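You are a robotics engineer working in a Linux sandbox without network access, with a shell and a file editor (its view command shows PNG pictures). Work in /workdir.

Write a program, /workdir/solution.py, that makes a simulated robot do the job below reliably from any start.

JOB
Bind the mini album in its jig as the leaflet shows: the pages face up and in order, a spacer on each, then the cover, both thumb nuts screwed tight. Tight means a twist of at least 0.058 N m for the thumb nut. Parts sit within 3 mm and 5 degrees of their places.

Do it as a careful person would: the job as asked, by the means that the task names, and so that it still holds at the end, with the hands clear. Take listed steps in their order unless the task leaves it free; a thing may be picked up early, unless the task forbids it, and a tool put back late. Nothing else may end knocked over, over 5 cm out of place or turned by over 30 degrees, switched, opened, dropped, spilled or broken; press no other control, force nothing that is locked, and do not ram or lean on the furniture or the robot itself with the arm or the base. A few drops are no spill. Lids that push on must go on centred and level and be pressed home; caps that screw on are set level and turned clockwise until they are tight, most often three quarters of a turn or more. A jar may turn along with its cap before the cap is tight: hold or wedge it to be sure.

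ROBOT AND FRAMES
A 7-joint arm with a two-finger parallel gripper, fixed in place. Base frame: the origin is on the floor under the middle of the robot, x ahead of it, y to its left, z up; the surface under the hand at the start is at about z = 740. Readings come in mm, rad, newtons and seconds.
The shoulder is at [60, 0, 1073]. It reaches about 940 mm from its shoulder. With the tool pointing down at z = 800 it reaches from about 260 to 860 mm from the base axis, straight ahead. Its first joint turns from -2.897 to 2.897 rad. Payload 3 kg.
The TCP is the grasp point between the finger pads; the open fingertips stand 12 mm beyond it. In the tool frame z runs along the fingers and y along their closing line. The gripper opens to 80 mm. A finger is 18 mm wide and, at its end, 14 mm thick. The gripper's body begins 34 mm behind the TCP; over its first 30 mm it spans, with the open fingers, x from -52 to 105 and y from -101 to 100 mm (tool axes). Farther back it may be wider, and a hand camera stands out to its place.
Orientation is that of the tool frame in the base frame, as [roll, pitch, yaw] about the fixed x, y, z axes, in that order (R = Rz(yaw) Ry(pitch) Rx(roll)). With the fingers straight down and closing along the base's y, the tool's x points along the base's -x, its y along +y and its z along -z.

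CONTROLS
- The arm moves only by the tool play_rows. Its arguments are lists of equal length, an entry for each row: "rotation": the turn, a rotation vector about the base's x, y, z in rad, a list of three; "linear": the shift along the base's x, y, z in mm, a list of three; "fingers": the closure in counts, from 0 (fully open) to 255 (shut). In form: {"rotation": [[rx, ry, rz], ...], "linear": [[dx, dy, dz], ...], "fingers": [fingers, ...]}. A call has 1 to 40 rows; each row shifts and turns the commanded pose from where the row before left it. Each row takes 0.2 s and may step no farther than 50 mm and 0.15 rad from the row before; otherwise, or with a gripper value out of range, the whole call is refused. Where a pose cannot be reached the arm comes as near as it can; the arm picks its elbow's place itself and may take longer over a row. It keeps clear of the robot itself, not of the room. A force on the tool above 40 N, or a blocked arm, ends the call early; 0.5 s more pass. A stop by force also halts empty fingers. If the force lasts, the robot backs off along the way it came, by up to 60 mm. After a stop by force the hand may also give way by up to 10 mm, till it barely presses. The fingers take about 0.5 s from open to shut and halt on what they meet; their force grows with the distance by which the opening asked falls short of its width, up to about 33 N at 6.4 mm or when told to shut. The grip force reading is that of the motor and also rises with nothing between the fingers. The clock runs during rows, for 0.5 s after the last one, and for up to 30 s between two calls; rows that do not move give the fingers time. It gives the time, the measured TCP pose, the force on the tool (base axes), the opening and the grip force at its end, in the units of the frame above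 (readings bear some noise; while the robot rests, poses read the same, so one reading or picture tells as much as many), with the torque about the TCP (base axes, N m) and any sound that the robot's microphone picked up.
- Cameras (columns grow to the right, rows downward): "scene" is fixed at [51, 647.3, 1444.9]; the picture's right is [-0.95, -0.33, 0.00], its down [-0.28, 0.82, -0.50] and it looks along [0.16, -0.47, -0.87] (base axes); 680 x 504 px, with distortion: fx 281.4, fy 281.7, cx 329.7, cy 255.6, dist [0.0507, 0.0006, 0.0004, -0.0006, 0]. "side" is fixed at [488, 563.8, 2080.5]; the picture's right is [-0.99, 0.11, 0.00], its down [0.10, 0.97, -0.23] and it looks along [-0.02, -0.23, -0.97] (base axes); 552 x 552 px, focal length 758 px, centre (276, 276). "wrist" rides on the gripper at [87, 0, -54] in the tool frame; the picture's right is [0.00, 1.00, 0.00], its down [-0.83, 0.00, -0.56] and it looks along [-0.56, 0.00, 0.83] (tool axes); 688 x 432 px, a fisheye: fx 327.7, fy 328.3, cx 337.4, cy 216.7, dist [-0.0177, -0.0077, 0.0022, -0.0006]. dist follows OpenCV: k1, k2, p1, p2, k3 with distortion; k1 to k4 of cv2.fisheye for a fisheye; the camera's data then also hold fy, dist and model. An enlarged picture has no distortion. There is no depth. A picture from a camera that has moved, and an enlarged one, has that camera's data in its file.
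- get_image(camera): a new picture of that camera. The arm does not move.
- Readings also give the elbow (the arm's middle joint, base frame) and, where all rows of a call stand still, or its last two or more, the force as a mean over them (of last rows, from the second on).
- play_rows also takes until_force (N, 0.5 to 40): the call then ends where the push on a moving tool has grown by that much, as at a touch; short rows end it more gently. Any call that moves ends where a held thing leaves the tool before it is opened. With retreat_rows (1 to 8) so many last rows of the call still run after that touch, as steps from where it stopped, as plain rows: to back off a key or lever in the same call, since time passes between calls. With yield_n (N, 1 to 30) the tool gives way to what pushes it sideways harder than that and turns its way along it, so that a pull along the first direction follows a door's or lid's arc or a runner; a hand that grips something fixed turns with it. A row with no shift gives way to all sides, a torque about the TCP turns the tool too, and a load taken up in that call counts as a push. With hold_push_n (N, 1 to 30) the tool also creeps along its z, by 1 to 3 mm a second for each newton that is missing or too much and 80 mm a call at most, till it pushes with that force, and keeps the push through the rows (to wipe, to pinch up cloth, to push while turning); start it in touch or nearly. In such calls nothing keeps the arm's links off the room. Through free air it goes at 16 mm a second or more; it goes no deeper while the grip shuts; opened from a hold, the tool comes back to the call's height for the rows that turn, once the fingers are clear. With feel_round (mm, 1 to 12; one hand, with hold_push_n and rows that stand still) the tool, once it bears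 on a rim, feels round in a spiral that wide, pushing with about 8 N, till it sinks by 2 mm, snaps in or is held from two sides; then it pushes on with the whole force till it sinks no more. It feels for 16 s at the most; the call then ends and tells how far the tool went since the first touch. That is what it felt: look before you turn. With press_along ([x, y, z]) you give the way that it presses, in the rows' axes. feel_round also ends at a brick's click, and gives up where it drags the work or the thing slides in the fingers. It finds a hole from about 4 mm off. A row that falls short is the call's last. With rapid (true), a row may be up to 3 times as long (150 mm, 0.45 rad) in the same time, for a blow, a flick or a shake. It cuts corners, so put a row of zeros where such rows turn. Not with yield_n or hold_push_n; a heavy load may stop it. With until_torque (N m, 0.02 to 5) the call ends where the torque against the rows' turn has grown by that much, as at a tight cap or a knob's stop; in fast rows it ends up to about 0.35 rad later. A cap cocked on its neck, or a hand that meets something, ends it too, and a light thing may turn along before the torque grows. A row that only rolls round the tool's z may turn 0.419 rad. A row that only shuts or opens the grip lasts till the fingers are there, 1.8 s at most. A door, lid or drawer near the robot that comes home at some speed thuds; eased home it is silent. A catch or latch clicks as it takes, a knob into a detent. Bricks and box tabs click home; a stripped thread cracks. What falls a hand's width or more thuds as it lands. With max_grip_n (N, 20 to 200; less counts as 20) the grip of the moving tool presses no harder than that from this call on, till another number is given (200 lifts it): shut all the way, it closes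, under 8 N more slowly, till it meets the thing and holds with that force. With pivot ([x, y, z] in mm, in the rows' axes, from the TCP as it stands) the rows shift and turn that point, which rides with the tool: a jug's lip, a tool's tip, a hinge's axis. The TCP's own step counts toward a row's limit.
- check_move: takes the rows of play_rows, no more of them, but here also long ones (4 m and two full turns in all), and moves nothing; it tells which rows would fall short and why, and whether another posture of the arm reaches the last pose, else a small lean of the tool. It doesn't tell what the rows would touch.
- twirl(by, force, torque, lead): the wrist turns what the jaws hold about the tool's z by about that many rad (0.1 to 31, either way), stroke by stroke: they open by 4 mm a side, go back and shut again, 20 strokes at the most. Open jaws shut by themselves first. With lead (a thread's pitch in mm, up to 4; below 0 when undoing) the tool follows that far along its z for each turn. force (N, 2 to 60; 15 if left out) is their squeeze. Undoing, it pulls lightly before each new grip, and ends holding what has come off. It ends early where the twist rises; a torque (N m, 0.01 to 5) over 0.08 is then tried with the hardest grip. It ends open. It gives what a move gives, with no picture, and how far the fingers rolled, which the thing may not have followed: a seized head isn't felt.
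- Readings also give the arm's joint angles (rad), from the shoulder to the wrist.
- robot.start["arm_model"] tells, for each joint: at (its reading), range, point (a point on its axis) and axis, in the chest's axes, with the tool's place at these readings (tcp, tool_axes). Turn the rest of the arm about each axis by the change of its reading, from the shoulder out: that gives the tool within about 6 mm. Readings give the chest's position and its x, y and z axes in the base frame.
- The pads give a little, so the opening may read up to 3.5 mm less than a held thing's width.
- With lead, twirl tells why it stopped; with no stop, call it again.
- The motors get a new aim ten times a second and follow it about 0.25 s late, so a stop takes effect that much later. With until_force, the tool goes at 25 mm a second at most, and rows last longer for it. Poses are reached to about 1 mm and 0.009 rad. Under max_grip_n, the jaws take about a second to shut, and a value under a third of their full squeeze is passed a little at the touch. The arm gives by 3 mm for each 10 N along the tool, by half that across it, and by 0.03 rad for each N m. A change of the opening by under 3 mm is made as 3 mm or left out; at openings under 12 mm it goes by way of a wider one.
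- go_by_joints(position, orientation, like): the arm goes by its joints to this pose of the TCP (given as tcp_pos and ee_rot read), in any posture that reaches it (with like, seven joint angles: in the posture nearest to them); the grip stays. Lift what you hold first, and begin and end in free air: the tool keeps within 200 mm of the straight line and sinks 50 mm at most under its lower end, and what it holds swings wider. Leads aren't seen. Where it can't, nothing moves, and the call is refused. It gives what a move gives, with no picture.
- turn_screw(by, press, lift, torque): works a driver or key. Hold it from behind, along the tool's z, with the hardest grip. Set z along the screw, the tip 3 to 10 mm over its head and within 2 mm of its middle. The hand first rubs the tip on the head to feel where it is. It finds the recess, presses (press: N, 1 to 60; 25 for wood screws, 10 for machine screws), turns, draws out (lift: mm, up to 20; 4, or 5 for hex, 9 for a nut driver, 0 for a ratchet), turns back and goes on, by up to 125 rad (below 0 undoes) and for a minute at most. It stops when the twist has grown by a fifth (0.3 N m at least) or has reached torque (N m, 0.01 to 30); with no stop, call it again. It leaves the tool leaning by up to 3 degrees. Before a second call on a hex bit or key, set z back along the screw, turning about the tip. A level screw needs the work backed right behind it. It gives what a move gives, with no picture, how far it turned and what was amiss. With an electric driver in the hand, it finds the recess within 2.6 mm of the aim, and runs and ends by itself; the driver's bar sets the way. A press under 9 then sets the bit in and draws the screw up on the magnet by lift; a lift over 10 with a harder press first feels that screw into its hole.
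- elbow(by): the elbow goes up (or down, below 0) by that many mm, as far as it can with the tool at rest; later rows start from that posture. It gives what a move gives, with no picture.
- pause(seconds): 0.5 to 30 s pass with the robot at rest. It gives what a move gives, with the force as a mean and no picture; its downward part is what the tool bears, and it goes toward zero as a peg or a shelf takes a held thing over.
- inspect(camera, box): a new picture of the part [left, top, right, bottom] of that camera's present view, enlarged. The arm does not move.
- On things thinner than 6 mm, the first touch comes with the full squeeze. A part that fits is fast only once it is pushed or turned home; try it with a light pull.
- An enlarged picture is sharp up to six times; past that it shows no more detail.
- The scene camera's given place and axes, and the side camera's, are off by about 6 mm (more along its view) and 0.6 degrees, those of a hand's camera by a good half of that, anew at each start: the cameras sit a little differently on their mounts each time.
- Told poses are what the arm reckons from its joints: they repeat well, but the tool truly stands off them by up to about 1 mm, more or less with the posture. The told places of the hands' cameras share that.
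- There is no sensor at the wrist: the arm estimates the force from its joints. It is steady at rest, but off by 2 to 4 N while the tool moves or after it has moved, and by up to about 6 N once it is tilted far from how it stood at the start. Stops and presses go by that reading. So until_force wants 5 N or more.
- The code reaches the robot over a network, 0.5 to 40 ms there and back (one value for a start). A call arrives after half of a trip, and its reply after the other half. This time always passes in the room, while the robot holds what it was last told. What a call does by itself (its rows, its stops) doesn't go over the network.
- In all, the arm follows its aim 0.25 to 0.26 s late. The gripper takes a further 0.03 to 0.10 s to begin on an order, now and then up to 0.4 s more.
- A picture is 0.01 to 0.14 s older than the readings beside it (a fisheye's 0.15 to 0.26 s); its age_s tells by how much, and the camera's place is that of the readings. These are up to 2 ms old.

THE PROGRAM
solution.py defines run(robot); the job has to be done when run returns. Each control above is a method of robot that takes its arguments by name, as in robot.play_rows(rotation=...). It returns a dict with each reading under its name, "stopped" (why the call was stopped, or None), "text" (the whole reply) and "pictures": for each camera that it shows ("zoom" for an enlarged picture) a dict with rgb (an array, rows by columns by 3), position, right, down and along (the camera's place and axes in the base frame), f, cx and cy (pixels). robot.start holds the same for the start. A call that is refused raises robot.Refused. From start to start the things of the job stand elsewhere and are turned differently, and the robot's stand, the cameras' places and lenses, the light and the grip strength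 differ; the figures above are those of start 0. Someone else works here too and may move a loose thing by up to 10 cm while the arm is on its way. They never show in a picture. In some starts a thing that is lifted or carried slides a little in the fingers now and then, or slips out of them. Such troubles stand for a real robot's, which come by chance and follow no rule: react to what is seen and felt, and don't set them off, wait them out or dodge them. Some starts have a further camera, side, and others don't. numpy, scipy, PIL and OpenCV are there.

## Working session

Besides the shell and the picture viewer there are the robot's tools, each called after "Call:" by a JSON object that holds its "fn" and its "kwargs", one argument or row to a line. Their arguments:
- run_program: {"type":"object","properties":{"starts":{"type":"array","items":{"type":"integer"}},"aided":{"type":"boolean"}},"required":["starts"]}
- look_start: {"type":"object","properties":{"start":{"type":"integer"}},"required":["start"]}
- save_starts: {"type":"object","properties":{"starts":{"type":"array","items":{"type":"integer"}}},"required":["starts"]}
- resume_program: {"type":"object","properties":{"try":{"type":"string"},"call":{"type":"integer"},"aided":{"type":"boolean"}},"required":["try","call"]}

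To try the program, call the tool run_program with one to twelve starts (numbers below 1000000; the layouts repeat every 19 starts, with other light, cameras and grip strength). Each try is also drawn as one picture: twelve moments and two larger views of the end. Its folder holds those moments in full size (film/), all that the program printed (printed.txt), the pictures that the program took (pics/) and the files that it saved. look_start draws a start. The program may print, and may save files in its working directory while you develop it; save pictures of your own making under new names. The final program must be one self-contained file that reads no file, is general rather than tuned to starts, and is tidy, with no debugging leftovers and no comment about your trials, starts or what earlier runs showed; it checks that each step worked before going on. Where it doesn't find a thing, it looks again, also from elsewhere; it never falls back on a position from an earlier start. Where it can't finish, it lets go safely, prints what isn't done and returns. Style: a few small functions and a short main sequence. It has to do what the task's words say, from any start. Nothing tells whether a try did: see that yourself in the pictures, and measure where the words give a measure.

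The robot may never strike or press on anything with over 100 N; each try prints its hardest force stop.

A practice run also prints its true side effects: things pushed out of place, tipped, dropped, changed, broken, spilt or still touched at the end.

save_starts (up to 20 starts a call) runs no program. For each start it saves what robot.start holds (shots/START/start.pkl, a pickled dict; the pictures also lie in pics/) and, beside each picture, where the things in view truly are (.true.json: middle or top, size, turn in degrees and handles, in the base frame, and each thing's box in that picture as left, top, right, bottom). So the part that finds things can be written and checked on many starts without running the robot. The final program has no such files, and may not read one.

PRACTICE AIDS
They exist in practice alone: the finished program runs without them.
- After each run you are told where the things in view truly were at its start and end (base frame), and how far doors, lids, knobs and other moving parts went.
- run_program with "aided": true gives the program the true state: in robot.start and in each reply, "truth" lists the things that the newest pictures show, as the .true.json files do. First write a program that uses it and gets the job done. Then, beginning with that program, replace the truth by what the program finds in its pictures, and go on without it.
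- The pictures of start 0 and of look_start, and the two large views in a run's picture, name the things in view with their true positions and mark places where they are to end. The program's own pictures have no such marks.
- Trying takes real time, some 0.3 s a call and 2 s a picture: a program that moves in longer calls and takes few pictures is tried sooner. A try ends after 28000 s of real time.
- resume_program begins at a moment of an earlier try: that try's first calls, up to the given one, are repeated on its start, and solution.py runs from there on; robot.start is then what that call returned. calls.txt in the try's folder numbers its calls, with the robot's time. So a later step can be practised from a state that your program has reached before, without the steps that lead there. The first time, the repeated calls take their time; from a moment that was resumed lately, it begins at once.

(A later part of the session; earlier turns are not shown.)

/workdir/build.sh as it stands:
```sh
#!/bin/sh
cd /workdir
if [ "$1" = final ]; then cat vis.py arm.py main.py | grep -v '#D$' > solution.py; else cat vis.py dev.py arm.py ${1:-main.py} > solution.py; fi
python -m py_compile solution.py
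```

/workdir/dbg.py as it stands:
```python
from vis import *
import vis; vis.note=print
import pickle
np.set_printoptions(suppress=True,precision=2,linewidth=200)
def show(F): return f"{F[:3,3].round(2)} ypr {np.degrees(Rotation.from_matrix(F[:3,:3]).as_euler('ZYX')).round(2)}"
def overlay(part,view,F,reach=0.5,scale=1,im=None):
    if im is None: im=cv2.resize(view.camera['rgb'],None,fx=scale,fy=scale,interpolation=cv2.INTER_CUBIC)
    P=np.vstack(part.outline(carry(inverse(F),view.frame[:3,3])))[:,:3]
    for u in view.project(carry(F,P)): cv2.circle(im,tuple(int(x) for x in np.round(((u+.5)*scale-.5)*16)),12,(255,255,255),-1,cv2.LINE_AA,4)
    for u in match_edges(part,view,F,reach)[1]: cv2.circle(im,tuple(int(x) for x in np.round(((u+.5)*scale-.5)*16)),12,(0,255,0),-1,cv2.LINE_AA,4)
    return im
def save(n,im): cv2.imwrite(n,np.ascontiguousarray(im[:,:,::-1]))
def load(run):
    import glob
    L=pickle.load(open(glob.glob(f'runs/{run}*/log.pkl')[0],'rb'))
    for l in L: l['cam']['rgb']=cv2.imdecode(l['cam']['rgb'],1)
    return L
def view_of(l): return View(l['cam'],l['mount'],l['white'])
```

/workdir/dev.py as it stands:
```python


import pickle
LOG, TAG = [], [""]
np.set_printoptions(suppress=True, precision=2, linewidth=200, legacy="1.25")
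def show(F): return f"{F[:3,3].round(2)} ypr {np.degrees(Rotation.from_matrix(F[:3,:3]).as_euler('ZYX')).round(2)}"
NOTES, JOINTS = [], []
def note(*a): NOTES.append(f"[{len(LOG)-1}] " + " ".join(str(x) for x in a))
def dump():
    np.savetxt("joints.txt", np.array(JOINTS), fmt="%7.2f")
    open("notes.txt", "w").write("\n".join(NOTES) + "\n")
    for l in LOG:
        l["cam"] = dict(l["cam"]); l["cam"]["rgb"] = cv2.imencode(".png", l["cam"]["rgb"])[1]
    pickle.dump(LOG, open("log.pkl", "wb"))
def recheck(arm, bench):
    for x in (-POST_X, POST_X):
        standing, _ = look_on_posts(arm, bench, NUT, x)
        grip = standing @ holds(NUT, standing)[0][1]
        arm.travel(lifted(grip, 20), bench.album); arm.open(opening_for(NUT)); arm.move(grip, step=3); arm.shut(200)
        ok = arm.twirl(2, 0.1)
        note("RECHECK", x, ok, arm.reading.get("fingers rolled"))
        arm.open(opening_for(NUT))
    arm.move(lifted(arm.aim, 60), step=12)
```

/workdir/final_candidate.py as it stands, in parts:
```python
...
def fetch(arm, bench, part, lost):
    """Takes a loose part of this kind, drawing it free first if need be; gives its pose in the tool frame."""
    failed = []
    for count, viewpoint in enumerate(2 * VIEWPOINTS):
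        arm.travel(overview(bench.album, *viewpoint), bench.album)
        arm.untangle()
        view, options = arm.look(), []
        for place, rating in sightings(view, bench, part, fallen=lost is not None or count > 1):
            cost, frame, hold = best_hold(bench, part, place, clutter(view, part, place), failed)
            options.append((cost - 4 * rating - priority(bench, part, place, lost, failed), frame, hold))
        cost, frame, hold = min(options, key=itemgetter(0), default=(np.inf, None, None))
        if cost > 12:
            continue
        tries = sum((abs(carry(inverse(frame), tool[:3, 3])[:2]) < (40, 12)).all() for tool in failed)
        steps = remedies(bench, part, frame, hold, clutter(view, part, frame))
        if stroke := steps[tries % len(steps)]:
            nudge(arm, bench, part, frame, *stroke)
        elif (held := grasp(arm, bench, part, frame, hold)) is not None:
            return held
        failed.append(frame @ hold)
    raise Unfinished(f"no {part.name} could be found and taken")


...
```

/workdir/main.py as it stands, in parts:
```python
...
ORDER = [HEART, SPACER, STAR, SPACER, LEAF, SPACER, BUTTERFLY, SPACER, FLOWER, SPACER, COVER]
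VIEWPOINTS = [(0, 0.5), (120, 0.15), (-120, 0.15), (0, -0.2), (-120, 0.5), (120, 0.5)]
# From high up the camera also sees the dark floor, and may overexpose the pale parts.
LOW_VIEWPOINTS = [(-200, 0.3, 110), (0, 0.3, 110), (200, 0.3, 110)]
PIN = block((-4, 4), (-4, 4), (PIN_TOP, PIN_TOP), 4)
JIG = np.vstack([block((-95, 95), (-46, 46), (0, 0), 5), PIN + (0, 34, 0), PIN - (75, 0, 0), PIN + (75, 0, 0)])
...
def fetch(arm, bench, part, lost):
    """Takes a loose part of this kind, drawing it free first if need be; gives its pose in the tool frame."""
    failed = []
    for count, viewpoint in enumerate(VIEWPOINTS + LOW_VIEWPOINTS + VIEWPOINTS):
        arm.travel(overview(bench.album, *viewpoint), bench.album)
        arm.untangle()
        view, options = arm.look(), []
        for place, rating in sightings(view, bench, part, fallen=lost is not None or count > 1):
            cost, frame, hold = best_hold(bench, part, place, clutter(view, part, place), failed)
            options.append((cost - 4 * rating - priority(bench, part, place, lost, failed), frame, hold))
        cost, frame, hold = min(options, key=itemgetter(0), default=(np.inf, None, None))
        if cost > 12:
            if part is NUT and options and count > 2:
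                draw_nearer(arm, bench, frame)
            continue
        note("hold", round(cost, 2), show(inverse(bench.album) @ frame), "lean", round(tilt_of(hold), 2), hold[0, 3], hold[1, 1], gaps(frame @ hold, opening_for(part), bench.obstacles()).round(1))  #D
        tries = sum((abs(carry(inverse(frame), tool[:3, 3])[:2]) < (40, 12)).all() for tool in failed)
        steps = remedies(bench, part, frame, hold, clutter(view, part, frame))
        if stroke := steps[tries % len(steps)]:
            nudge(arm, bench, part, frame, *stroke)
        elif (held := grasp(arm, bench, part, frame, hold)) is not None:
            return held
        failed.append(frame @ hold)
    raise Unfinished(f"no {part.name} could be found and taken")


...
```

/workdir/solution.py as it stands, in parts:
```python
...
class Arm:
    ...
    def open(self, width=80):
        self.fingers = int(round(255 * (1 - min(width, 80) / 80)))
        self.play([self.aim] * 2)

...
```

Call:
{"fn": "resume_program", "kwargs": {
  "try": "074_start267",
  "call": 220
}}

```text
start 267: the program ran to its end; ended at 1115 s after 178 calls; force stops 0; side effects: none; picture: runs/079_start267/film.png
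truly, at the start (base frame, mm): heart page middle [358.0, 368.0, 755.0], turned -47.0 degrees; spacer strip middle [434.0, 168.0, 754.0], turned -43.0 degrees; star page middle [607.0, 46.0, 755.0], turned -50.0 degrees; spacer strip middle [457.0, 193.0, 754.0], turned -43.0 degrees; leaf page middle [290.0, 309.0, 755.0], turned -50.0 degrees; spacer strip middle [480.0, 218.0, 754.0], turned -43.0 degrees; butterfly page middle [739.0, 168.0, 755.0], turned -44.0 degrees; spacer strip middle [504.0, 243.0, 754.0], turned -43.0 degrees; flower page middle [425.0, 428.0, 755.0], turned -51.0 degrees; spacer strip middle [527.0, 268.0, 754.0], turned -43.0 degrees; album cover middle [673.0, 107.0, 753.0], turned -46.0 degrees; thumb nut middle [482.0, 518.0, 746.0], turned -86.0 degrees; thumb nut middle [589.0, 406.0, 746.0], turned -87.0 degrees; spacer rest middle [480.0, 218.0, 746.0], turned -43.0 degrees; page rest middle [673.0, 107.0, 746.0], turned -47.0 degrees; album back middle [595.0, 293.0, 778.0], turned -45.0 degrees
truly, at the end (base frame, mm): heart page middle [595.0, 293.0, 762.0], turned -45.0 degrees; spacer strip middle [610.0, 308.0, 775.0], turned -45.0 degrees; star page middle [595.0, 293.0, 768.0], turned -45.0 degrees; spacer strip middle [610.0, 308.0, 781.0], turned -45.0 degrees; leaf page middle [595.0, 293.0, 774.0], turned -45.0 degrees; spacer strip middle [610.0, 308.0, 769.0], turned -45.0 degrees; butterfly page middle [595.0, 293.0, 780.0], turned -45.0 degrees; spacer strip middle [610.0, 308.0, 763.0], turned -45.0 degrees; flower page middle [595.0, 293.0, 785.0], turned -45.0 degrees; spacer strip middle [610.0, 308.0, 786.0], turned -45.0 degrees; album cover middle [595.0, 293.0, 790.0], turned -45.0 degrees; thumb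 nut middle [641.0, 276.0, 797.0], turned 111.0 degrees; thumb nut middle [578.0, 340.0, 797.0], turned -59.0 degrees; album back middle [595.0, 293.0, 778.0], turned -45.0 degrees; spacer rest middle [480.0, 218.0, 746.0], turned -43.0 degrees; page rest middle [673.0, 107.0, 746.0], turned -47.0 degrees
```

```bash
cd /workdir && cat runs/079_start267/printed.txt; cut -c1-170 runs/079_start267/notes.txt | head -24; cat mont.py | head -20; python mont.py 079_start267:0 079_start267:2 079_start267:4 079_start267:6
```

```text
[6]   seen 0.66 0.71 True [-214.14  -25.87   -5.05] ypr [-5.39  0.05  0.04]
[6] hold -2.62 [-214.14  -25.87   -5.05] ypr [-5.39  0.05  0.04] lean 0.0 0.0 1.0 [102.9  79.   60.8 111.9  99.3]
[7] close flower page 0.94 [426.05 427.74 754.09] ypr [-50.92  -0.24  -0.16]
[7] at grip [0.3 0.3 0.1] [1.3, 0.9, 1.3]
[8]   level 44 err [[0.68, 0.64, 0.8], [0.68, 0.16, 0.77]] q 0.87 off [[0.68, 0.64], [0.68, 0.16]] F 2.1 held [-0.2  0.2  8.1] 57.1
[9]   level 37.5 err [[-0.73, 0.0, 0.2], [-0.73, 0.33, -0.72]] q 0.86 off [[-0.73, 0.0], [-0.73, 0.33]] F 1.3 held [-0.3  0.2  8.5] 57.1
[10]   level 34 err [[0.1, -0.28, 0.65], [0.1, 0.06, 0.5]] q 0.84 off [[0.1, -0.28], [0.1, 0.06]] F 1.2 held [-0.3  0.1  8.3] 57.1
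[11]   level 28.5 err [[0.25, 0.15, -0.56], [0.24, -0.12, 0.04]] q 0.88 off [[0.25, 0.15], [0.24, -0.12]] F 0.9 held [-0.4 -0.2  8.3] 57.1
[12]   posts [-0.16 -0.3  -0.36] 1.0
[12] PLACED flower page [-0.25  0.19 -0.12] ypr [ 0.03  0.09 -0.19] [0.84, 0.84, 0.84, 0.84] 483.2
[12]   spine 0.94
[13]   seen 0.68 0.97 True [-28.39 -66.72  -4.86] ypr [1.95 0.03 0.05]
[13]   seen 0.59 0.73 False [-267.71 -175.2    -4.5 ] ypr [86.63 -0.05  0.02]
[13]   seen 0.58 0.6 False [-260.13  -49.32   -4.16] ypr [86.06 -0.05  0.03]
[13]   seen 0.57 0.51 False [-161.11  -54.56   -4.55] ypr [87.08 -0.05  0.03]
[13]   seen 0.56 0.51 False [-169.81 -181.6    -3.8 ] ypr [84.48 -0.04  0.04]
[13]   seen 0.48 0.39 False [138.05 -10.25  -4.89] ypr [84.46 -0.04  0.04]
[13]   seen 0.46 0.42 False [ 133.41 -138.5    -4.96] ypr [91.08 -0.05  0.03]
[13]   seen 0.46 0.12 False [   5.13 -151.47   -3.29] ypr [87.99 -0.05  0.04]
[13] hold -1.56 [-28.39 -66.72  -4.86] ypr [1.95 0.03 0.05] lean 0.0 21.0 -1.0 [-4.1  6.4 25.2 24.7 78.7]
[13] STOP stopped in row 34: the force on the tool changed by as much as was asked; the commanded po [524.3, 263.7, 768.2] [0.0, 0.8, 2.0] 0.5 501.6
[13] touch [-0.3  0.4  2.2] [0.0, 0.8, 2.0]
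[13] slid [-17.2 -18.1  -0. ] [4.3, 0.9, 4.7]
[14]   seen 0.81 0.73 True [-25.3  -90.54  -0.6 ] ypr [2.1  0.03 0.05]
from dbg import *
import sys
ims=[];cache={}
for a in sys.argv[1:]:
    r,k=a.split(':'); cache.setdefault(r,None)
    if cache[r] is None: cache[r]=load(r)
    i=cache[r][int(k)]['cam']['rgb']
    if i.shape[0]==432: i=i[:400,144:544]
    i=cv2.resize(i,(480,480),interpolation=cv2.INTER_AREA if i.shape[0]>480 else cv2.INTER_CUBIC); cv2.putText(i,a,(4,16),0,.55,(255,255,0),1,cv2.LINE_AA); ims.append(i)
while len(ims)>4 and len(ims)%4: ims.append(ims[0]*0)
save('v/a.png',np.vstack([np.hstack(ims[i:i+4]) for i in range(0,len(ims),4)]))
```

View /workdir/v/a.png

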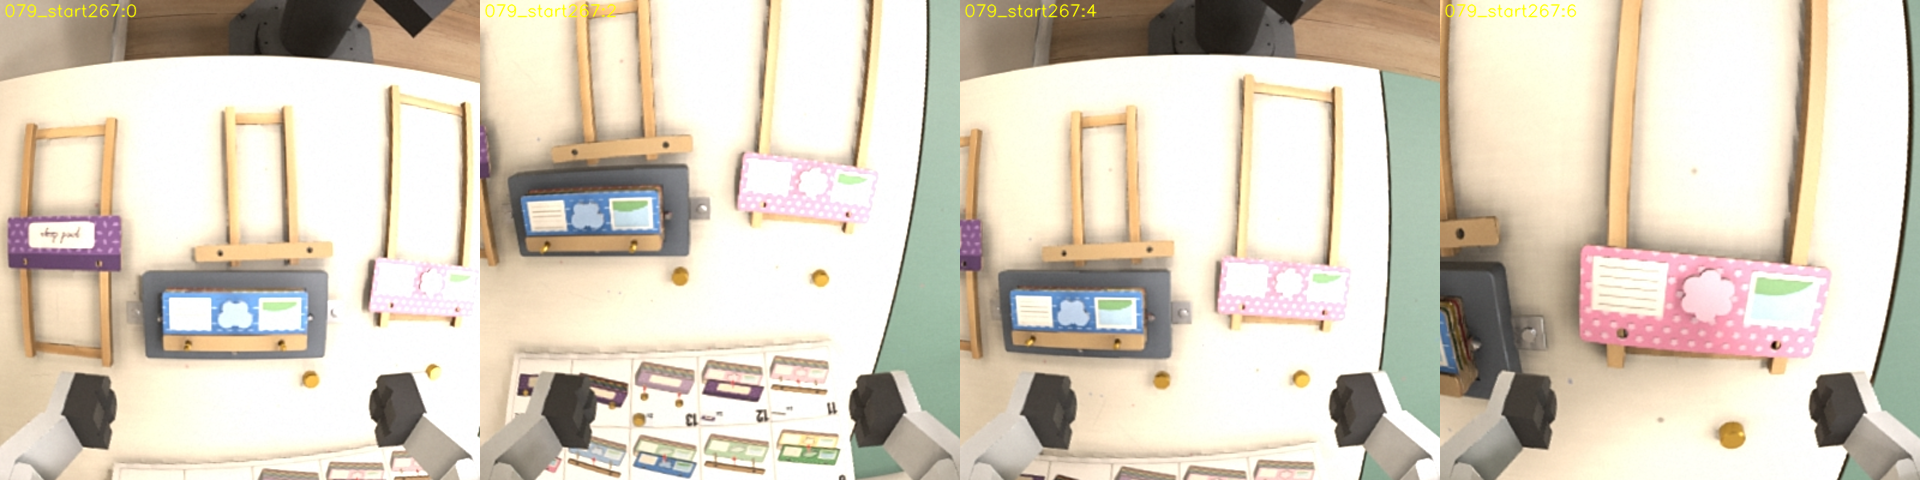

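```bash
cd /workdir && python - <<'E'
m=open('main.py').read()
def rep(s,o,n):
    assert s.count(o)==1,(o,s.count(o)); return s.replace(o,n)
m=rep(m,'''VIEWPOINTS = [(0, 0.5), (120, 0.15), (-120, 0.15), (0, -0.2), (-120, 0.5), (120, 0.5)]
# From high up the camera also sees the dark floor, and may overexpose the pale parts.
LOW_VIEWPOINTS = [(-200, 0.3, 110), (0, 0.3, 110), (200, 0.3, 110)]
''','''# A pale part that is overexposed from the high viewpoints shows its colour from the low ones.
VIEWPOINTS = [(0, 0.5), (120, 0.15), (-120, 0.15), (0, -0.2), (-120, 0.5), (120, 0.5),
              (-200, 0.3, 110), (0, 0.3, 110), (200, 0.3, 110)]
''')
m=rep(m,'enumerate(VIEWPOINTS + LOW_VIEWPOINTS + VIEWPOINTS)','enumerate(2 * VIEWPOINTS)')
open('main.py','w').write(m)
E
./build.sh final; awk 'length>120' solution.py; grep -n 'note(\|TAG\|LOG\|#D\|JOINTS\|dump' solution.py; python -m pyflakes solution.py 2>&1 | head; wc -l solution.py; for f in vis arm main; do cp $f.py ${f}_v080.py; done; cp solution.py final_v080.py
```

```text
python3.13: No module named pyflakes
1179 solution.py
```

Call:
{"fn": "run_program", "kwargs": {
  "starts": [271,272,273,274,275,276,277,278,279,280,281,282]
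}}

```text
start 271: the program ran to its end; ended at 1086 s after 389 calls; force stops 0; side effects: none; picture: runs/080_start271/film.png
truly, at the start (base frame, mm): heart page middle [218.0, 456.0, 755.0], turned -44.0 degrees; spacer strip middle [319.0, 201.0, 754.0], turned -32.0 degrees; star page middle [496.0, 78.0, 755.0], turned -43.0 degrees; spacer strip middle [337.0, 230.0, 754.0], turned -32.0 degrees; leaf page middle [154.0, 393.0, 755.0], turned -47.0 degrees; spacer strip middle [355.0, 259.0, 754.0], turned -32.0 degrees; butterfly page middle [612.0, 216.0, 755.0], turned -37.0 degrees; spacer strip middle [373.0, 287.0, 754.0], turned -32.0 degrees; flower page middle [283.0, 519.0, 755.0], turned -48.0 degrees; spacer strip middle [392.0, 316.0, 754.0], turned -32.0 degrees; album cover middle [554.0, 147.0, 753.0], turned -39.0 degrees; thumb nut middle [455.0, 451.0, 746.0], turned -90.0 degrees; thumb nut middle [540.0, 373.0, 746.0], turned -166.0 degrees; album back middle [453.0, 364.0, 778.0], turned -45.0 degrees; spacer rest middle [355.0, 259.0, 746.0], turned -32.0 degrees; page rest middle [218.0, 456.0, 746.0], turned -46.0 degrees
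truly, at the end (base frame, mm): heart page middle [453.0, 364.0, 762.0], turned -45.0 degrees; spacer strip middle [468.0, 378.0, 775.0], turned -45.0 degrees; star page middle [453.0, 364.0, 768.0], turned -45.0 degrees; spacer strip middle [468.0, 378.0, 781.0], turned -45.0 degrees; leaf page middle [454.0, 364.0, 774.0], turned -45.0 degrees; spacer strip middle [468.0, 378.0, 769.0], turned -45.0 degrees; butterfly page middle [453.0, 364.0, 780.0], turned -45.0 degrees; spacer strip middle [468.0, 379.0, 763.0], turned -45.0 degrees; flower page middle [454.0, 364.0, 785.0], turned -45.0 degrees; spacer strip middle [468.0, 378.0, 786.0], turned -45.0 degrees; album cover middle [454.0, 364.0, 790.0], turned -45.0 degrees; thumb nut middle [500.0, 347.0, 797.0], turned 110.0 degrees; thumb nut middle [436.0, 410.0, 797.0], turned 40.0 degrees; album back middle [453.0, 364.0, 778.0], turned -45.0 degrees; spacer rest middle [355.0, 258.0, 746.0], turned -32.0 degrees; leaflet middle [585.0, 586.0, 873.0], turned -34.0 degrees

start 272: the program ran to its end; ended at 1050 s after 374 calls; force stops 0; side effects: none; picture: runs/080_start272/film.png
truly, at the start (base frame, mm): heart page middle [397.0, -218.0, 755.0], turned -128.0 degrees; spacer strip middle [135.0, -322.0, 754.0], turned -145.0 degrees; star page middle [16.0, -493.0, 755.0], turned -143.0 degrees; spacer strip middle [155.0, -350.0, 754.0], turned -145.0 degrees; leaf page middle [329.0, -160.0, 755.0], turned -131.0 degrees; spacer strip middle [175.0, -378.0, 754.0], turned -145.0 degrees; butterfly page middle [131.0, -632.0, 755.0], turned -137.0 degrees; spacer strip middle [194.0, -406.0, 754.0], turned -145.0 degrees; flower page middle [466.0, -276.0, 755.0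], turned -132.0 degrees; spacer strip middle [214.0, -433.0, 754.0], turned -145.0 degrees; album cover middle [73.0, -562.0, 753.0], turned -139.0 degrees; thumb nut middle [296.0, -292.0, 746.0], turned -112.0 degrees; thumb nut middle [218.0, -669.0, 746.0], turned -121.0 degrees; page rest middle [397.0, -218.0, 746.0], turned -130.0 degrees; album back middle [293.0, -453.0, 778.0], turned -135.0 degrees; spacer rest middle [175.0, -378.0, 746.0], turned -145.0 degrees
truly, at the end (base frame, mm): heart page middle [293.0, -454.0, 762.0], turned -135.0 degrees; spacer strip middle [308.0, -468.0, 781.0], turned -135.0 degrees; star page middle [293.0, -453.0, 768.0], turned -135.0 degrees; spacer strip middle [308.0, -468.0, 775.0], turned -135.0 degrees; leaf page middle [294.0, -453.0, 774.0], turned -135.0 degrees; spacer strip middle [308.0, -468.0, 769.0], turned -135.0 degrees; butterfly page middle [293.0, -454.0, 780.0], turned -135.0 degrees; spacer strip middle [308.0, -468.0, 763.0], turned -135.0 degrees; flower page middle [294.0, -453.0, 785.0], turned -135.0 degrees; spacer strip middle [308.0, -468.0, 786.0], turned -135.0 degrees; album cover middle [293.0, -453.0, 790.0], turned -135.0 degrees; thumb nut middle [276.0, -500.0, 797.0], turned 109.0 degrees; thumb nut middle [340.0, -436.0, 797.0], turned 13.0 degrees; album back middle [293.0, -453.0, 778.0], turned -135.0 degrees; spacer rest middle [174.0, -377.0, 746.0], turned -145.0 degrees; leaflet middle [504.0, -575.0, 873.0], turned -152.0 degrees

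start 273: the program ran to its end; ended at 1083 s after 383 calls; force stops 0; side effects: none; picture: runs/080_start273/film.png
truly, at the start (base frame, mm): heart page middle [223.0, 452.0, 755.0], turned -40.0 degrees; spacer strip middle [306.0, 208.0, 754.0], turned -28.0 degrees; star page middle [464.0, 85.0, 755.0], turned -48.0 degrees; spacer strip middle [322.0, 238.0, 754.0], turned -28.0 degrees; leaf page middle [164.0, 385.0, 755.0], turned -43.0 degrees; spacer strip middle [338.0, 268.0, 754.0], turned -28.0 degrees; butterfly page middle [592.0, 211.0, 755.0], turned -42.0 degrees; spacer strip middle [354.0, 298.0, 754.0], turned -28.0 degrees; flower page middle [283.0, 519.0, 755.0], turned -44.0 degrees; spacer strip middle [370.0, 328.0, 754.0], turned -28.0 degrees; album cover middle [528.0, 148.0, 753.0], turned -44.0 degrees; thumb nut middle [500.0, 436.0, 746.0], turned 55.0 degrees; thumb nut middle [642.0, 118.0, 746.0], turned 124.0 degrees; page rest middle [223.0, 452.0, 746.0], turned -42.0 degrees
truly, at the end (base frame, mm): heart page middle [454.0, 364.0, 762.0], turned -45.0 degrees; spacer strip middle [469.0, 379.0, 786.0], turned -45.0 degrees; star page middle [454.0, 364.0, 768.0], turned -45.0 degrees; spacer strip middle [469.0, 379.0, 781.0], turned -45.0 degrees; leaf page middle [454.0, 364.0, 774.0], turned -45.0 degrees; spacer strip middle [469.0, 379.0, 775.0], turned -45.0 degrees; butterfly page middle [454.0, 364.0, 780.0], turned -45.0 degrees; spacer strip middle [469.0, 379.0, 769.0], turned -45.0 degrees; flower page middle [454.0, 364.0, 785.0], turned -45.0 degrees; spacer strip middle [469.0, 379.0, 763.0], turned -45.0 degrees; album cover middle [454.0, 364.0, 790.0], turned -45.0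 degrees; thumb nut middle [437.0, 411.0, 797.0], turned -146.0 degrees; thumb nut middle [500.0, 347.0, 797.0], turned 33.0 degrees; album back middle [454.0, 364.0, 778.0], turned -45.0 degrees; spacer rest middle [338.0, 268.0, 746.0], turned -28.0 degrees; page rest middle [528.0, 148.0, 746.0], turned -45.0 degrees
The star page slipped out of the fingers; looking for it.

start 274: the program ran to its end; ended at 1039 s after 370 calls; force stops 0; side effects: none; picture: runs/080_start274/film.png
truly, at the start (base frame, mm): heart page middle [441.0, 444.0, 755.0], turned -35.0 degrees; spacer strip middle [502.0, 153.0, 754.0], turned -23.0 degrees; star page middle [636.0, 36.0, 755.0], turned -56.0 degrees; spacer strip middle [515.0, 185.0, 754.0], turned -23.0 degrees; leaf page middle [388.0, 372.0, 755.0], turned -38.0 degrees; spacer strip middle [528.0, 216.0, 754.0], turned -23.0 degrees; butterfly page middle [779.0, 146.0, 755.0], turned -50.0 degrees; spacer strip middle [542.0, 247.0, 754.0], turned -23.0 degrees; flower page middle [495.0, 516.0, 755.0], turned -39.0 degrees; spacer strip middle [555.0, 279.0, 754.0], turned -23.0 degrees; album cover middle [708.0, 91.0, 753.0], turned -52.0 degrees; thumb nut middle [739.0, 359.0, 746.0], turned -83.0 degrees; thumb nut middle [824.0, 221.0, 746.0], turned -60.0 degrees
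truly, at the end (base frame, mm): heart page middle [630.0, 328.0, 762.0], turned -45.0 degrees; spacer strip middle [645.0, 343.0, 786.0], turned -45.0 degrees; star page middle [630.0, 328.0, 768.0], turned -45.0 degrees; spacer strip middle [645.0, 343.0, 781.0], turned -45.0 degrees; leaf page middle [630.0, 328.0, 774.0], turned -45.0 degrees; spacer strip middle [645.0, 343.0, 775.0], turned -45.0 degrees; butterfly page middle [630.0, 328.0, 780.0], turned -45.0 degrees; spacer strip middle [644.0, 343.0, 763.0], turned -45.0 degrees; flower page middle [630.0, 328.0, 785.0], turned -45.0 degrees; spacer strip middle [645.0, 343.0, 769.0], turned -45.0 degrees; album cover middle [630.0, 328.0, 790.0], turned -45.0 degrees; thumb nut middle [613.0, 375.0, 797.0], turned 112.0 degrees; thumb nut middle [677.0, 311.0, 797.0], turned 167.0 degrees; album back middle [630.0, 328.0, 778.0], turned -45.0 degrees; spacer rest middle [528.0, 216.0, 746.0], turned -23.0 degrees; page rest middle [441.0, 444.0, 746.0], turned -37.0 degrees

start 275: the program ran to its end; ended at 1051 s after 372 calls; force stops 0; side effects: none; picture: runs/080_start275/film.png
truly, at the start (base frame, mm): heart page middle [355.0, -269.0, 755.0], turned -121.0 degrees; spacer strip middle [127.0, -330.0, 754.0], turned -146.0 degrees; star page middle [-30.0, -481.0, 755.0], turned -141.0 degrees; spacer strip middle [146.0, -358.0, 754.0], turned -146.0 degrees; leaf page middle [279.0, -220.0, 755.0], turned -124.0 degrees; spacer strip middle [166.0, -386.0, 754.0], turned -146.0 degrees; butterfly page middle [92.0, -614.0, 755.0], turned -135.0 degrees; spacer strip middle [185.0, -414.0, 754.0], turned -146.0 degrees; flower page middle [430.0, -317.0,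 755.0], turned -125.0 degrees; spacer strip middle [204.0, -443.0, 754.0], turned -146.0 degrees; album cover middle [31.0, -548.0, 753.0], turned -137.0 degrees; thumb nut middle [277.0, -560.0, 746.0], turned -158.0 degrees; thumb nut middle [229.0, -668.0, 746.0], turned 22.0 degrees; page rest middle [355.0, -269.0, 746.0], turned -123.0 degrees; spacer rest middle [166.0, -386.0, 746.0], turned -146.0 degrees; album back middle [258.0, -489.0, 778.0], turned -135.0 degrees
truly, at the end (base frame, mm): heart page middle [258.0, -488.0, 762.0], turned -135.0 degrees; spacer strip middle [272.0, -504.0, 781.0], turned -135.0 degrees; star page middle [258.0, -489.0, 768.0], turned -135.0 degrees; spacer strip middle [272.0, -504.0, 775.0], turned -135.0 degrees; leaf page middle [258.0, -489.0, 774.0], turned -135.0 degrees; spacer strip middle [272.0, -503.0, 769.0], turned -135.0 degrees; butterfly page middle [258.0, -489.0, 780.0], turned -135.0 degrees; spacer strip middle [272.0, -503.0, 763.0], turned -135.0 degrees; flower page middle [258.0, -489.0, 785.0], turned -135.0 degrees; spacer strip middle [272.0, -504.0, 786.0], turned -135.0 degrees; album cover middle [258.0, -489.0, 790.0], turned -135.0 degrees; thumb nut middle [304.0, -472.0, 797.0], turned 50.0 degrees; thumb nut middle [241.0, -535.0, 797.0], turned -134.0 degrees; album back middle [257.0, -489.0, 778.0], turned -135.0 degrees; spacer rest middle [166.0, -386.0, 746.0], turned -146.0 degrees; page rest middle [31.0, -548.0, 746.0], turned -138.0 degrees

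start 276: the program ran to its end; ended at 1017 s after 363 calls; force stops 0; side effects: none; picture: runs/080_start276/film.png
truly, at the start (base frame, mm): heart page middle [444.0, 59.0, 755.0], turned -93.0 degrees; spacer strip middle [298.0, -128.0, 754.0], turned -93.0 degrees; star page middle [368.0, -379.0, 755.0], turned -91.0 degrees; spacer strip middle [332.0, -130.0, 754.0], turned -93.0 degrees; leaf page middle [354.0, 67.0, 755.0], turned -96.0 degrees; spacer strip middle [366.0, -132.0, 754.0], turned -93.0 degrees; butterfly page middle [548.0, -371.0, 755.0], turned -85.0 degrees; spacer strip middle [400.0, -134.0, 754.0], turned -93.0 degrees; flower page middle [533.0, 51.0, 755.0], turned -97.0 degrees; spacer strip middle [434.0, -136.0, 754.0], turned -93.0 degrees; album cover middle [458.0, -375.0, 753.0], turned -87.0 degrees; thumb nut middle [680.0, 110.0, 746.0], turned -61.0 degrees; thumb nut middle [620.0, -68.0, 746.0], turned 85.0 degrees; page rest middle [444.0, 59.0, 746.0], turned -95.0 degrees; spacer rest middle [366.0, -132.0, 746.0], turned -93.0 degrees
truly, at the end (base frame, mm): heart page middle [529.0, -163.0, 762.0], turned -90.0 degrees; spacer strip middle [549.0, -164.0, 786.0], turned -90.0 degrees; star page middle [528.0, -164.0, 768.0], turned -90.0 degrees; spacer strip middle [549.0, -164.0, 781.0], turned -90.0 degrees; leaf page middle [528.0, -164.0, 774.0], turned -90.0 degrees; spacer strip middle [549.0, -163.0, 775.0], turned -90.0 degrees; butterfly page middle [528.0, -164.0, 780.0], turned -90.0 degrees; spacer strip middle [549.0, -163.0, 769.0], turned -90.0 degrees; flower page middle [528.0, -164.0, 785.0], turned -90.0 degrees; spacer strip middle [549.0, -163.0, 763.0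], turned -90.0 degrees; album cover middle [528.0, -164.0, 790.0], turned -90.0 degrees; thumb nut middle [549.0, -208.0, 797.0], turned -153.0 degrees; thumb nut middle [549.0, -118.0, 797.0], turned -96.0 degrees; album back middle [528.0, -163.0, 778.0], turned -90.0 degrees; spacer rest middle [366.0, -132.0, 746.0], turned -93.0 degrees; page rest middle [458.0, -375.0, 746.0], turned -88.0 degrees
The star page slipped out of the fingers; looking for it.

start 277: the program ran to its end; ended at 1193 s after 443 calls; force stops 0; side effects: none; picture: runs/080_start277/film.png
truly, at the start (base frame, mm): heart page middle [408.0, 21.0, 755.0], turned -81.0 degrees; spacer strip middle [313.0, -175.0, 754.0], turned -82.0 degrees; star page middle [320.0, -450.0, 755.0], turned -87.0 degrees; spacer strip middle [347.0, -170.0, 754.0], turned -82.0 degrees; leaf page middle [319.0, 10.0, 755.0], turned -84.0 degrees; spacer strip middle [380.0, -166.0, 754.0], turned -82.0 degrees; butterfly page middle [499.0, -430.0, 755.0], turned -81.0 degrees; spacer strip middle [414.0, -161.0, 754.0], turned -82.0 degrees; flower page middle [497.0, 31.0, 755.0], turned -85.0 degrees; spacer strip middle [448.0, -157.0, 754.0], turned -82.0 degrees; album cover middle [410.0, -440.0, 753.0], turned -83.0 degrees; thumb nut middle [617.0, -266.0, 746.0], turned 136.0 degrees; thumb nut middle [461.0, -276.0, 746.0], turned -70.0 degrees; album back middle [528.0, -213.0, 778.0], turned -90.0 degrees; page rest middle [410.0, -440.0, 746.0], turned -84.0 degrees; spacer rest middle [380.0, -166.0, 746.0], turned -82.0 degrees
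truly, at the end (base frame, mm): heart page middle [528.0, -213.0, 762.0], turned -90.0 degrees; spacer strip middle [549.0, -213.0, 786.0], turned -90.0 degrees; star page middle [528.0, -213.0, 768.0], turned -90.0 degrees; spacer strip middle [549.0, -213.0, 781.0], turned -90.0 degrees; leaf page middle [528.0, -213.0, 774.0], turned -90.0 degrees; spacer strip middle [549.0, -213.0, 775.0], turned -90.0 degrees; butterfly page middle [528.0, -213.0, 780.0], turned -90.0 degrees; spacer strip middle [549.0, -213.0, 763.0], turned -90.0 degrees; flower page middle [528.0, -213.0, 785.0], turned -90.0 degrees; spacer strip middle [549.0, -213.0, 769.0], turned -90.0 degrees; album cover middle [528.0, -213.0, 790.0], turned -90.0 degrees; thumb nut middle [549.0, -258.0, 797.0], turned -22.0 degrees; thumb nut middle [549.0, -168.0, 797.0], turned 39.0 degrees; album back middle [528.0, -213.0, 778.0], turned -90.0 degrees; spacer rest middle [380.0, -166.0, 746.0], turned -82.0 degrees; leaflet middle [790.0, -258.0, 873.0], turned -102.0 degrees
The butterfly page slipped out of the fingers; looking for it.
The thumb nut slipped out of the fingers; looking for it.

start 278: the program ran to its end; ended at 1060 s after 377 calls; force stops 0; side effects: none; picture: runs/080_start278/film.png
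truly, at the start (base frame, mm): heart page middle [244.0, 491.0, 755.0], turned -43.0 degrees; spacer strip middle [359.0, 151.0, 754.0], turned -22.0 degrees; star page middle [495.0, 59.0, 755.0], turned -47.0 degrees; spacer strip middle [371.0, 183.0, 754.0], turned -22.0 degrees; leaf page middle [180.0, 427.0, 755.0], turned -46.0 degrees; spacer strip middle [384.0, 214.0, 754.0], turned -22.0 degrees; butterfly page middle [620.0, 188.0, 755.0], turned -41.0 degrees; spacer strip middle [396.0, 246.0, 754.0], turned -22.0 degrees; flower page middle [307.0, 555.0, 755.0], turned -47.0 degrees; spacer strip middle [409.0, 278.0, 754.0], turned -22.0 degrees; album cover middle [558.0, 124.0, 753.0], turned -43.0 degrees; thumb nut middle [486.0, 470.0, 746.0], turned -115.0 degrees; thumb nut middle [711.0, 389.0, 746.0], turned -80.0 degrees; spacer rest middle [384.0, 214.0, 746.0], turned -22.0 degrees; page rest middle [558.0, 124.0, 746.0], turned -44.0 degrees; album back middle [453.0, 364.0, 778.0], turned -45.0 degrees
truly, at the end (base frame, mm): heart page middle [454.0, 364.0, 762.0], turned -45.0 degrees; spacer strip middle [468.0, 378.0, 786.0], turned -45.0 degrees; star page middle [453.0, 364.0, 768.0], turned -45.0 degrees; spacer strip middle [468.0, 378.0, 781.0], turned -45.0 degrees; leaf page middle [454.0, 364.0, 774.0], turned -45.0 degrees; spacer strip middle [468.0, 378.0, 775.0], turned -45.0 degrees; butterfly page middle [453.0, 363.0, 780.0], turned -45.0 degrees; spacer strip middle [468.0, 379.0, 769.0], turned -45.0 degrees; flower page middle [453.0, 364.0, 785.0], turned -45.0 degrees; spacer strip middle [468.0, 379.0, 763.0], turned -45.0 degrees; album cover middle [453.0, 363.0, 790.0], turned -45.0 degrees; thumb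 nut middle [437.0, 410.0, 797.0], turned 59.0 degrees; thumb nut middle [500.0, 347.0, 797.0], turned 2.0 degrees; album back middle [453.0, 364.0, 778.0], turned -45.0 degrees; spacer rest middle [384.0, 214.0, 746.0], turned -22.0 degrees; leaflet middle [561.0, 591.0, 873.0], turned -48.0 degrees

start 279: the program ran to its end; ended at 1146 s after 411 calls; force stops 0; side effects: none; picture: runs/080_start279/film.png
truly, at the start (base frame, mm): heart page middle [271.0, 460.0, 755.0], turned -51.0 degrees; spacer strip middle [302.0, 237.0, 754.0], turned -46.0 degrees; star page middle [462.0, 80.0, 755.0], turned -50.0 degrees; spacer strip middle [326.0, 261.0, 754.0], turned -46.0 degrees; leaf page middle [199.0, 406.0, 755.0], turned -54.0 degrees; spacer strip middle [351.0, 284.0, 754.0], turned -46.0 degrees; butterfly page middle [594.0, 202.0, 755.0], turned -44.0 degrees; spacer strip middle [375.0, 308.0, 754.0], turned -46.0 degrees; flower page middle [344.0, 514.0, 755.0], turned -55.0 degrees; spacer strip middle [400.0, 332.0, 754.0], turned -46.0 degrees; album cover middle [528.0, 141.0, 753.0], turned -46.0 degrees; thumb nut middle [547.0, 438.0, 746.0], turned 33.0 degrees; thumb nut middle [509.0, 421.0, 746.0], turned -65.0 degrees; page rest middle [271.0, 460.0, 746.0], turned -53.0 degrees; album back middle [453.0, 364.0, 778.0], turned -45.0 degrees; spacer rest middle [350.0, 284.0, 746.0], turned -46.0 degrees
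truly, at the end (base frame, mm): heart page middle [453.0, 364.0, 762.0], turned -45.0 degrees; spacer strip middle [468.0, 379.0, 781.0], turned -45.0 degrees; star page middle [453.0, 364.0, 768.0], turned -45.0 degrees; spacer strip middle [468.0, 379.0, 775.0], turned -45.0 degrees; leaf page middle [453.0, 364.0, 774.0], turned -45.0 degrees; spacer strip middle [467.0, 379.0, 769.0], turned -45.0 degrees; butterfly page middle [453.0, 364.0, 780.0], turned -45.0 degrees; spacer strip middle [468.0, 379.0, 763.0], turned -45.0 degrees; flower page middle [453.0, 364.0, 785.0], turned -45.0 degrees; spacer strip middle [468.0, 379.0, 786.0], turned -45.0 degrees; album cover middle [453.0, 364.0, 790.0], turned -45.0 degrees; thumb nut middle [500.0, 347.0, 797.0], turned -123.0 degrees; thumb nut middle [436.0, 411.0, 797.0], turned 143.0 degrees; album back middle [453.0, 364.0, 778.0], turned -45.0 degrees; spacer rest middle [350.0, 284.0, 746.0], turned -46.0 degrees; page rest middle [271.0, 460.0, 746.0], turned -53.0 degrees

start 280: the program ran to its end; ended at 1117 s after 414 calls; force stops 2, the hardest at 40 N; side effects: none; picture: runs/080_start280/film.png
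truly, at the start (base frame, mm): heart page middle [387.0, 378.0, 755.0], turned -44.0 degrees; spacer strip middle [368.0, 148.0, 754.0], turned -56.0 degrees; star page middle [639.0, 22.0, 755.0], turned -47.0 degrees; spacer strip middle [396.0, 167.0, 754.0], turned -56.0 degrees; leaf page middle [322.0, 315.0, 755.0], turned -47.0 degrees; spacer strip middle [424.0, 186.0, 754.0], turned -56.0 degrees; butterfly page middle [764.0, 151.0, 755.0], turned -41.0 degrees; spacer strip middle [452.0, 205.0, 754.0], turned -56.0 degrees; flower page middle [451.0, 440.0, 755.0], turned -48.0 degrees; spacer strip middle [480.0, 225.0, 754.0], turned -56.0 degrees; album cover middle [702.0, 86.0, 753.0], turned -43.0 degrees; thumb nut middle [245.0, 379.0, 746.0], turned -103.0 degrees; thumb nut middle [540.0, 110.0, 746.0], turned 158.0 degrees; page rest middle [387.0, 378.0, 746.0], turned -46.0 degrees; spacer rest middle [424.0, 186.0, 746.0], turned -56.0 degrees; album back middle [559.0, 258.0, 778.0], turned -45.0 degrees
truly, at the end (base frame, mm): heart page middle [559.0, 258.0, 762.0], turned -44.0 degrees; spacer strip middle [574.0, 273.0, 786.0], turned -45.0 degrees; star page middle [559.0, 258.0, 768.0], turned -44.0 degrees; spacer strip middle [574.0, 273.0, 781.0], turned -44.0 degrees; leaf page middle [559.0, 258.0, 774.0], turned -44.0 degrees; spacer strip middle [574.0, 273.0, 775.0], turned -44.0 degrees; butterfly page middle [559.0, 258.0, 780.0], turned -44.0 degrees; spacer strip middle [574.0, 273.0, 769.0], turned -44.0 degrees; flower page middle [559.0, 258.0, 785.0], turned -44.0 degrees; spacer strip middle [574.0, 273.0, 763.0], turned -44.0 degrees; album cover middle [559.0, 258.0, 790.0], turned -45.0 degrees; thumb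 nut middle [606.0, 241.0, 797.0], turned 30.0 degrees; thumb nut middle [542.0, 305.0, 797.0], turned -20.0 degrees; album back middle [559.0, 258.0, 778.0], turned -45.0 degrees; spacer rest middle [424.0, 186.0, 746.0], turned -56.0 degrees; page rest middle [387.0, 378.0, 746.0], turned -46.0 degrees
The star page slipped out of the fingers; looking for it.
The spacer strip slipped out of the fingers; looking for it.

start 281: the program ran to its end; ended at 1132 s after 394 calls; force stops 0; side effects: none; picture: runs/080_start281/film.png
truly, at the start (base frame, mm): heart page middle [383.0, -210.0, 755.0], turned -139.0 degrees; spacer strip middle [174.0, -274.0, 754.0], turned -127.0 degrees; star page middle [10.0, -488.0, 755.0], turned -141.0 degrees; spacer strip middle [201.0, -295.0, 754.0], turned -127.0 degrees; leaf page middle [326.0, -140.0, 755.0], turned -142.0 degrees; spacer strip middle [228.0, -315.0, 754.0], turned -127.0 degrees; butterfly page middle [131.0, -621.0, 755.0], turned -135.0 degrees; spacer strip middle [256.0, -336.0, 754.0], turned -127.0 degrees; flower page middle [440.0, -279.0, 755.0], turned -143.0 degrees; spacer strip middle [283.0, -357.0, 754.0], turned -127.0 degrees; album cover middle [71.0, -554.0, 753.0], turned -137.0 degrees; thumb nut middle [307.0, -540.0, 746.0], turned -48.0 degrees; thumb nut middle [106.0, -351.0, 746.0], turned 149.0 degrees; page rest middle [383.0, -210.0, 746.0], turned -141.0 degrees; spacer rest middle [228.0, -315.0, 746.0], turned -127.0 degrees; album back middle [293.0, -453.0, 778.0], turned -135.0 degrees
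truly, at the end (base frame, mm): heart page middle [294.0, -453.0, 762.0], turned -135.0 degrees; spacer strip middle [308.0, -468.0, 786.0], turned -136.0 degrees; star page middle [294.0, -453.0, 768.0], turned -136.0 degrees; spacer strip middle [308.0, -468.0, 781.0], turned -136.0 degrees; leaf page middle [294.0, -453.0, 774.0], turned -136.0 degrees; spacer strip middle [308.0, -468.0, 775.0], turned -136.0 degrees; butterfly page middle [294.0, -453.0, 780.0], turned -136.0 degrees; spacer strip middle [308.0, -468.0, 763.0], turned -136.0 degrees; flower page middle [294.0, -453.0, 785.0], turned -136.0 degrees; spacer strip middle [308.0, -468.0, 769.0], turned -136.0 degrees; album cover middle [293.0, -453.0, 790.0], turned -136.0 degrees; thumb nut middle [276.0, -500.0, 797.0], turned 121.0 degrees; thumb nut middle [340.0, -436.0, 797.0], turned 7.0 degrees; album back middle [294.0, -453.0, 778.0], turned -135.0 degrees; spacer rest middle [228.0, -315.0, 746.0], turned -127.0 degrees; leaflet middle [479.0, -628.0, 873.0], turned -127.0 degrees

start 282: the program ran to its end; ended at 1070 s after 373 calls; force stops 0; side effects: none; picture: runs/080_start282/film.png
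truly, at the start (base frame, mm): heart page middle [445.0, 432.0, 755.0], turned -27.0 degrees; spacer strip middle [471.0, 156.0, 754.0], turned -34.0 degrees; star page middle [620.0, 52.0, 755.0], turned -53.0 degrees; spacer strip middle [490.0, 185.0, 754.0], turned -34.0 degrees; leaf page middle [401.0, 354.0, 755.0], turned -30.0 degrees; spacer strip middle [509.0, 213.0, 754.0], turned -34.0 degrees; butterfly page middle [758.0, 167.0, 755.0], turned -47.0 degrees; spacer strip middle [528.0, 241.0, 754.0], turned -34.0 degrees; flower page middle [489.0, 511.0, 755.0], turned -31.0 degrees; spacer strip middle [546.0, 270.0, 754.0], turned -34.0 degrees; album cover middle [689.0, 110.0, 753.0], turned -49.0 degrees; thumb nut middle [636.0, 457.0, 746.0], turned 44.0 degrees; thumb nut middle [734.0, 384.0, 746.0], turned 55.0 degrees; page rest middle [445.0, 432.0, 746.0], turned -29.0 degrees; spacer rest middle [509.0, 213.0, 746.0], turned -34.0 degrees; album back middle [630.0, 329.0, 778.0], turned -45.0 degrees
truly, at the end (base frame, mm): heart page middle [630.0, 328.0, 762.0], turned -45.0 degrees; spacer strip middle [645.0, 343.0, 786.0], turned -45.0 degrees; star page middle [630.0, 328.0, 768.0], turned -45.0 degrees; spacer strip middle [645.0, 343.0, 781.0], turned -45.0 degrees; leaf page middle [630.0, 328.0, 774.0], turned -45.0 degrees; spacer strip middle [645.0, 343.0, 775.0], turned -45.0 degrees; butterfly page middle [630.0, 328.0, 780.0], turned -45.0 degrees; spacer strip middle [645.0, 343.0, 769.0], turned -45.0 degrees; flower page middle [630.0, 328.0, 785.0], turned -45.0 degrees; spacer strip middle [645.0, 343.0, 763.0], turned -45.0 degrees; album cover middle [630.0, 328.0, 790.0], turned -45.0 degrees; thumb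 nut middle [613.0, 375.0, 797.0], turned -125.0 degrees; thumb nut middle [677.0, 311.0, 797.0], turned 82.0 degrees; album back middle [630.0, 328.0, 778.0], turned -45.0 degrees; spacer rest middle [509.0, 213.0, 746.0], turned -34.0 degrees; page rest middle [445.0, 432.0, 746.0], turned -29.0 degrees
```

View /workdir/runs/080_start280/film.png

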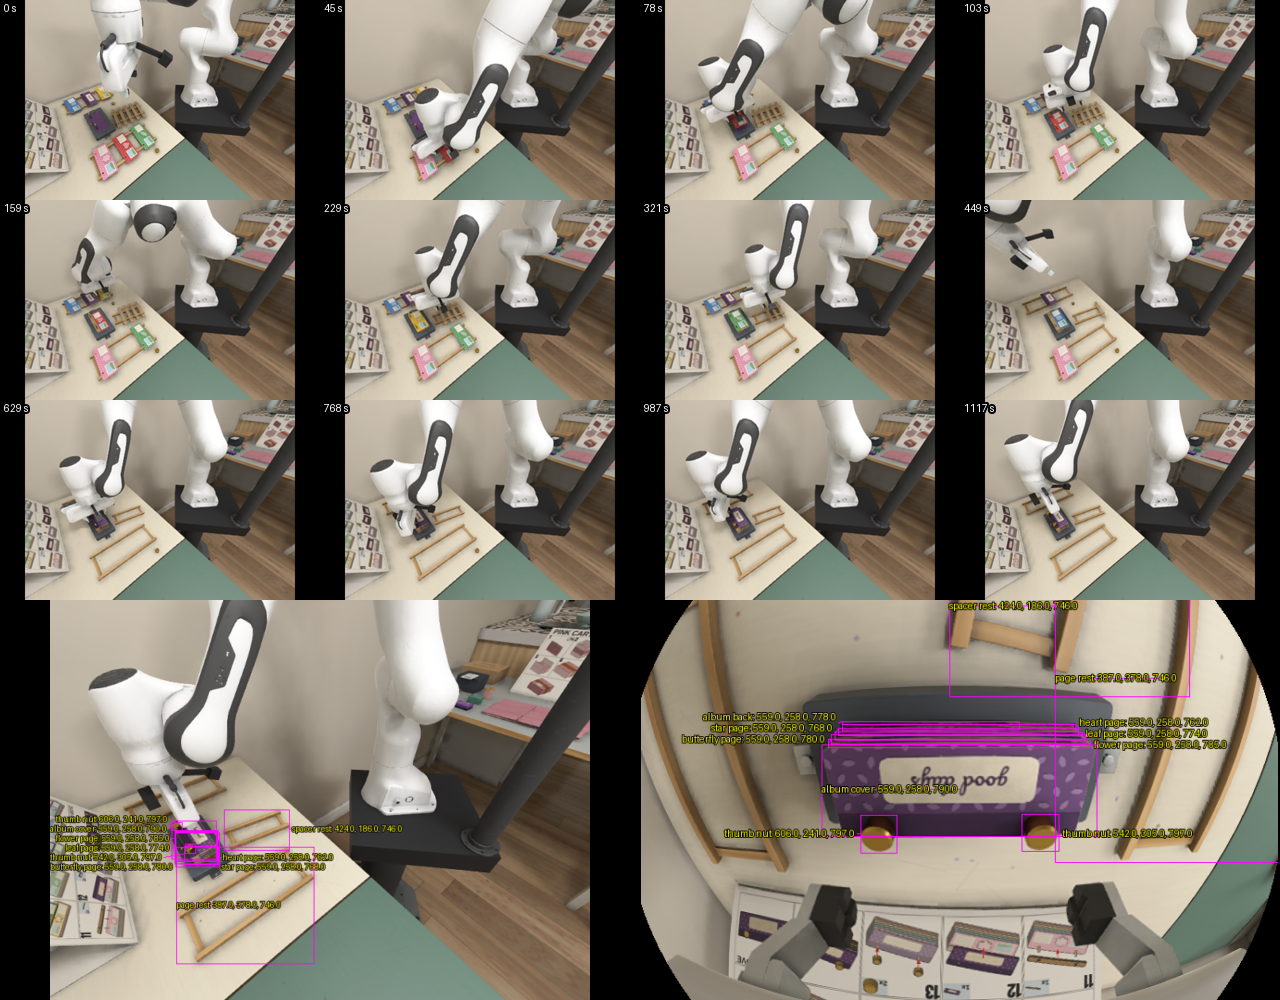

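```bash
cd /workdir && cp final_v080.py final_candidate.py && ./build.sh && ls runs/080_start280/pics/*wrist.png | sed 's/.*\///' | tr '\n' ' '
```

```text
000_wrist.png 002_wrist.png 005_wrist.png 007_wrist.png 025_wrist.png 080_wrist.png 109_wrist.png 124_wrist.png 154_wrist.png 181_wrist.png 208_wrist.png 234_wrist.png 263_wrist.png 289_wrist.png 314_wrist.png 329_wrist.png 339_wrist.png 365_wrist.png 390_wrist.png 423_wrist.png 
```

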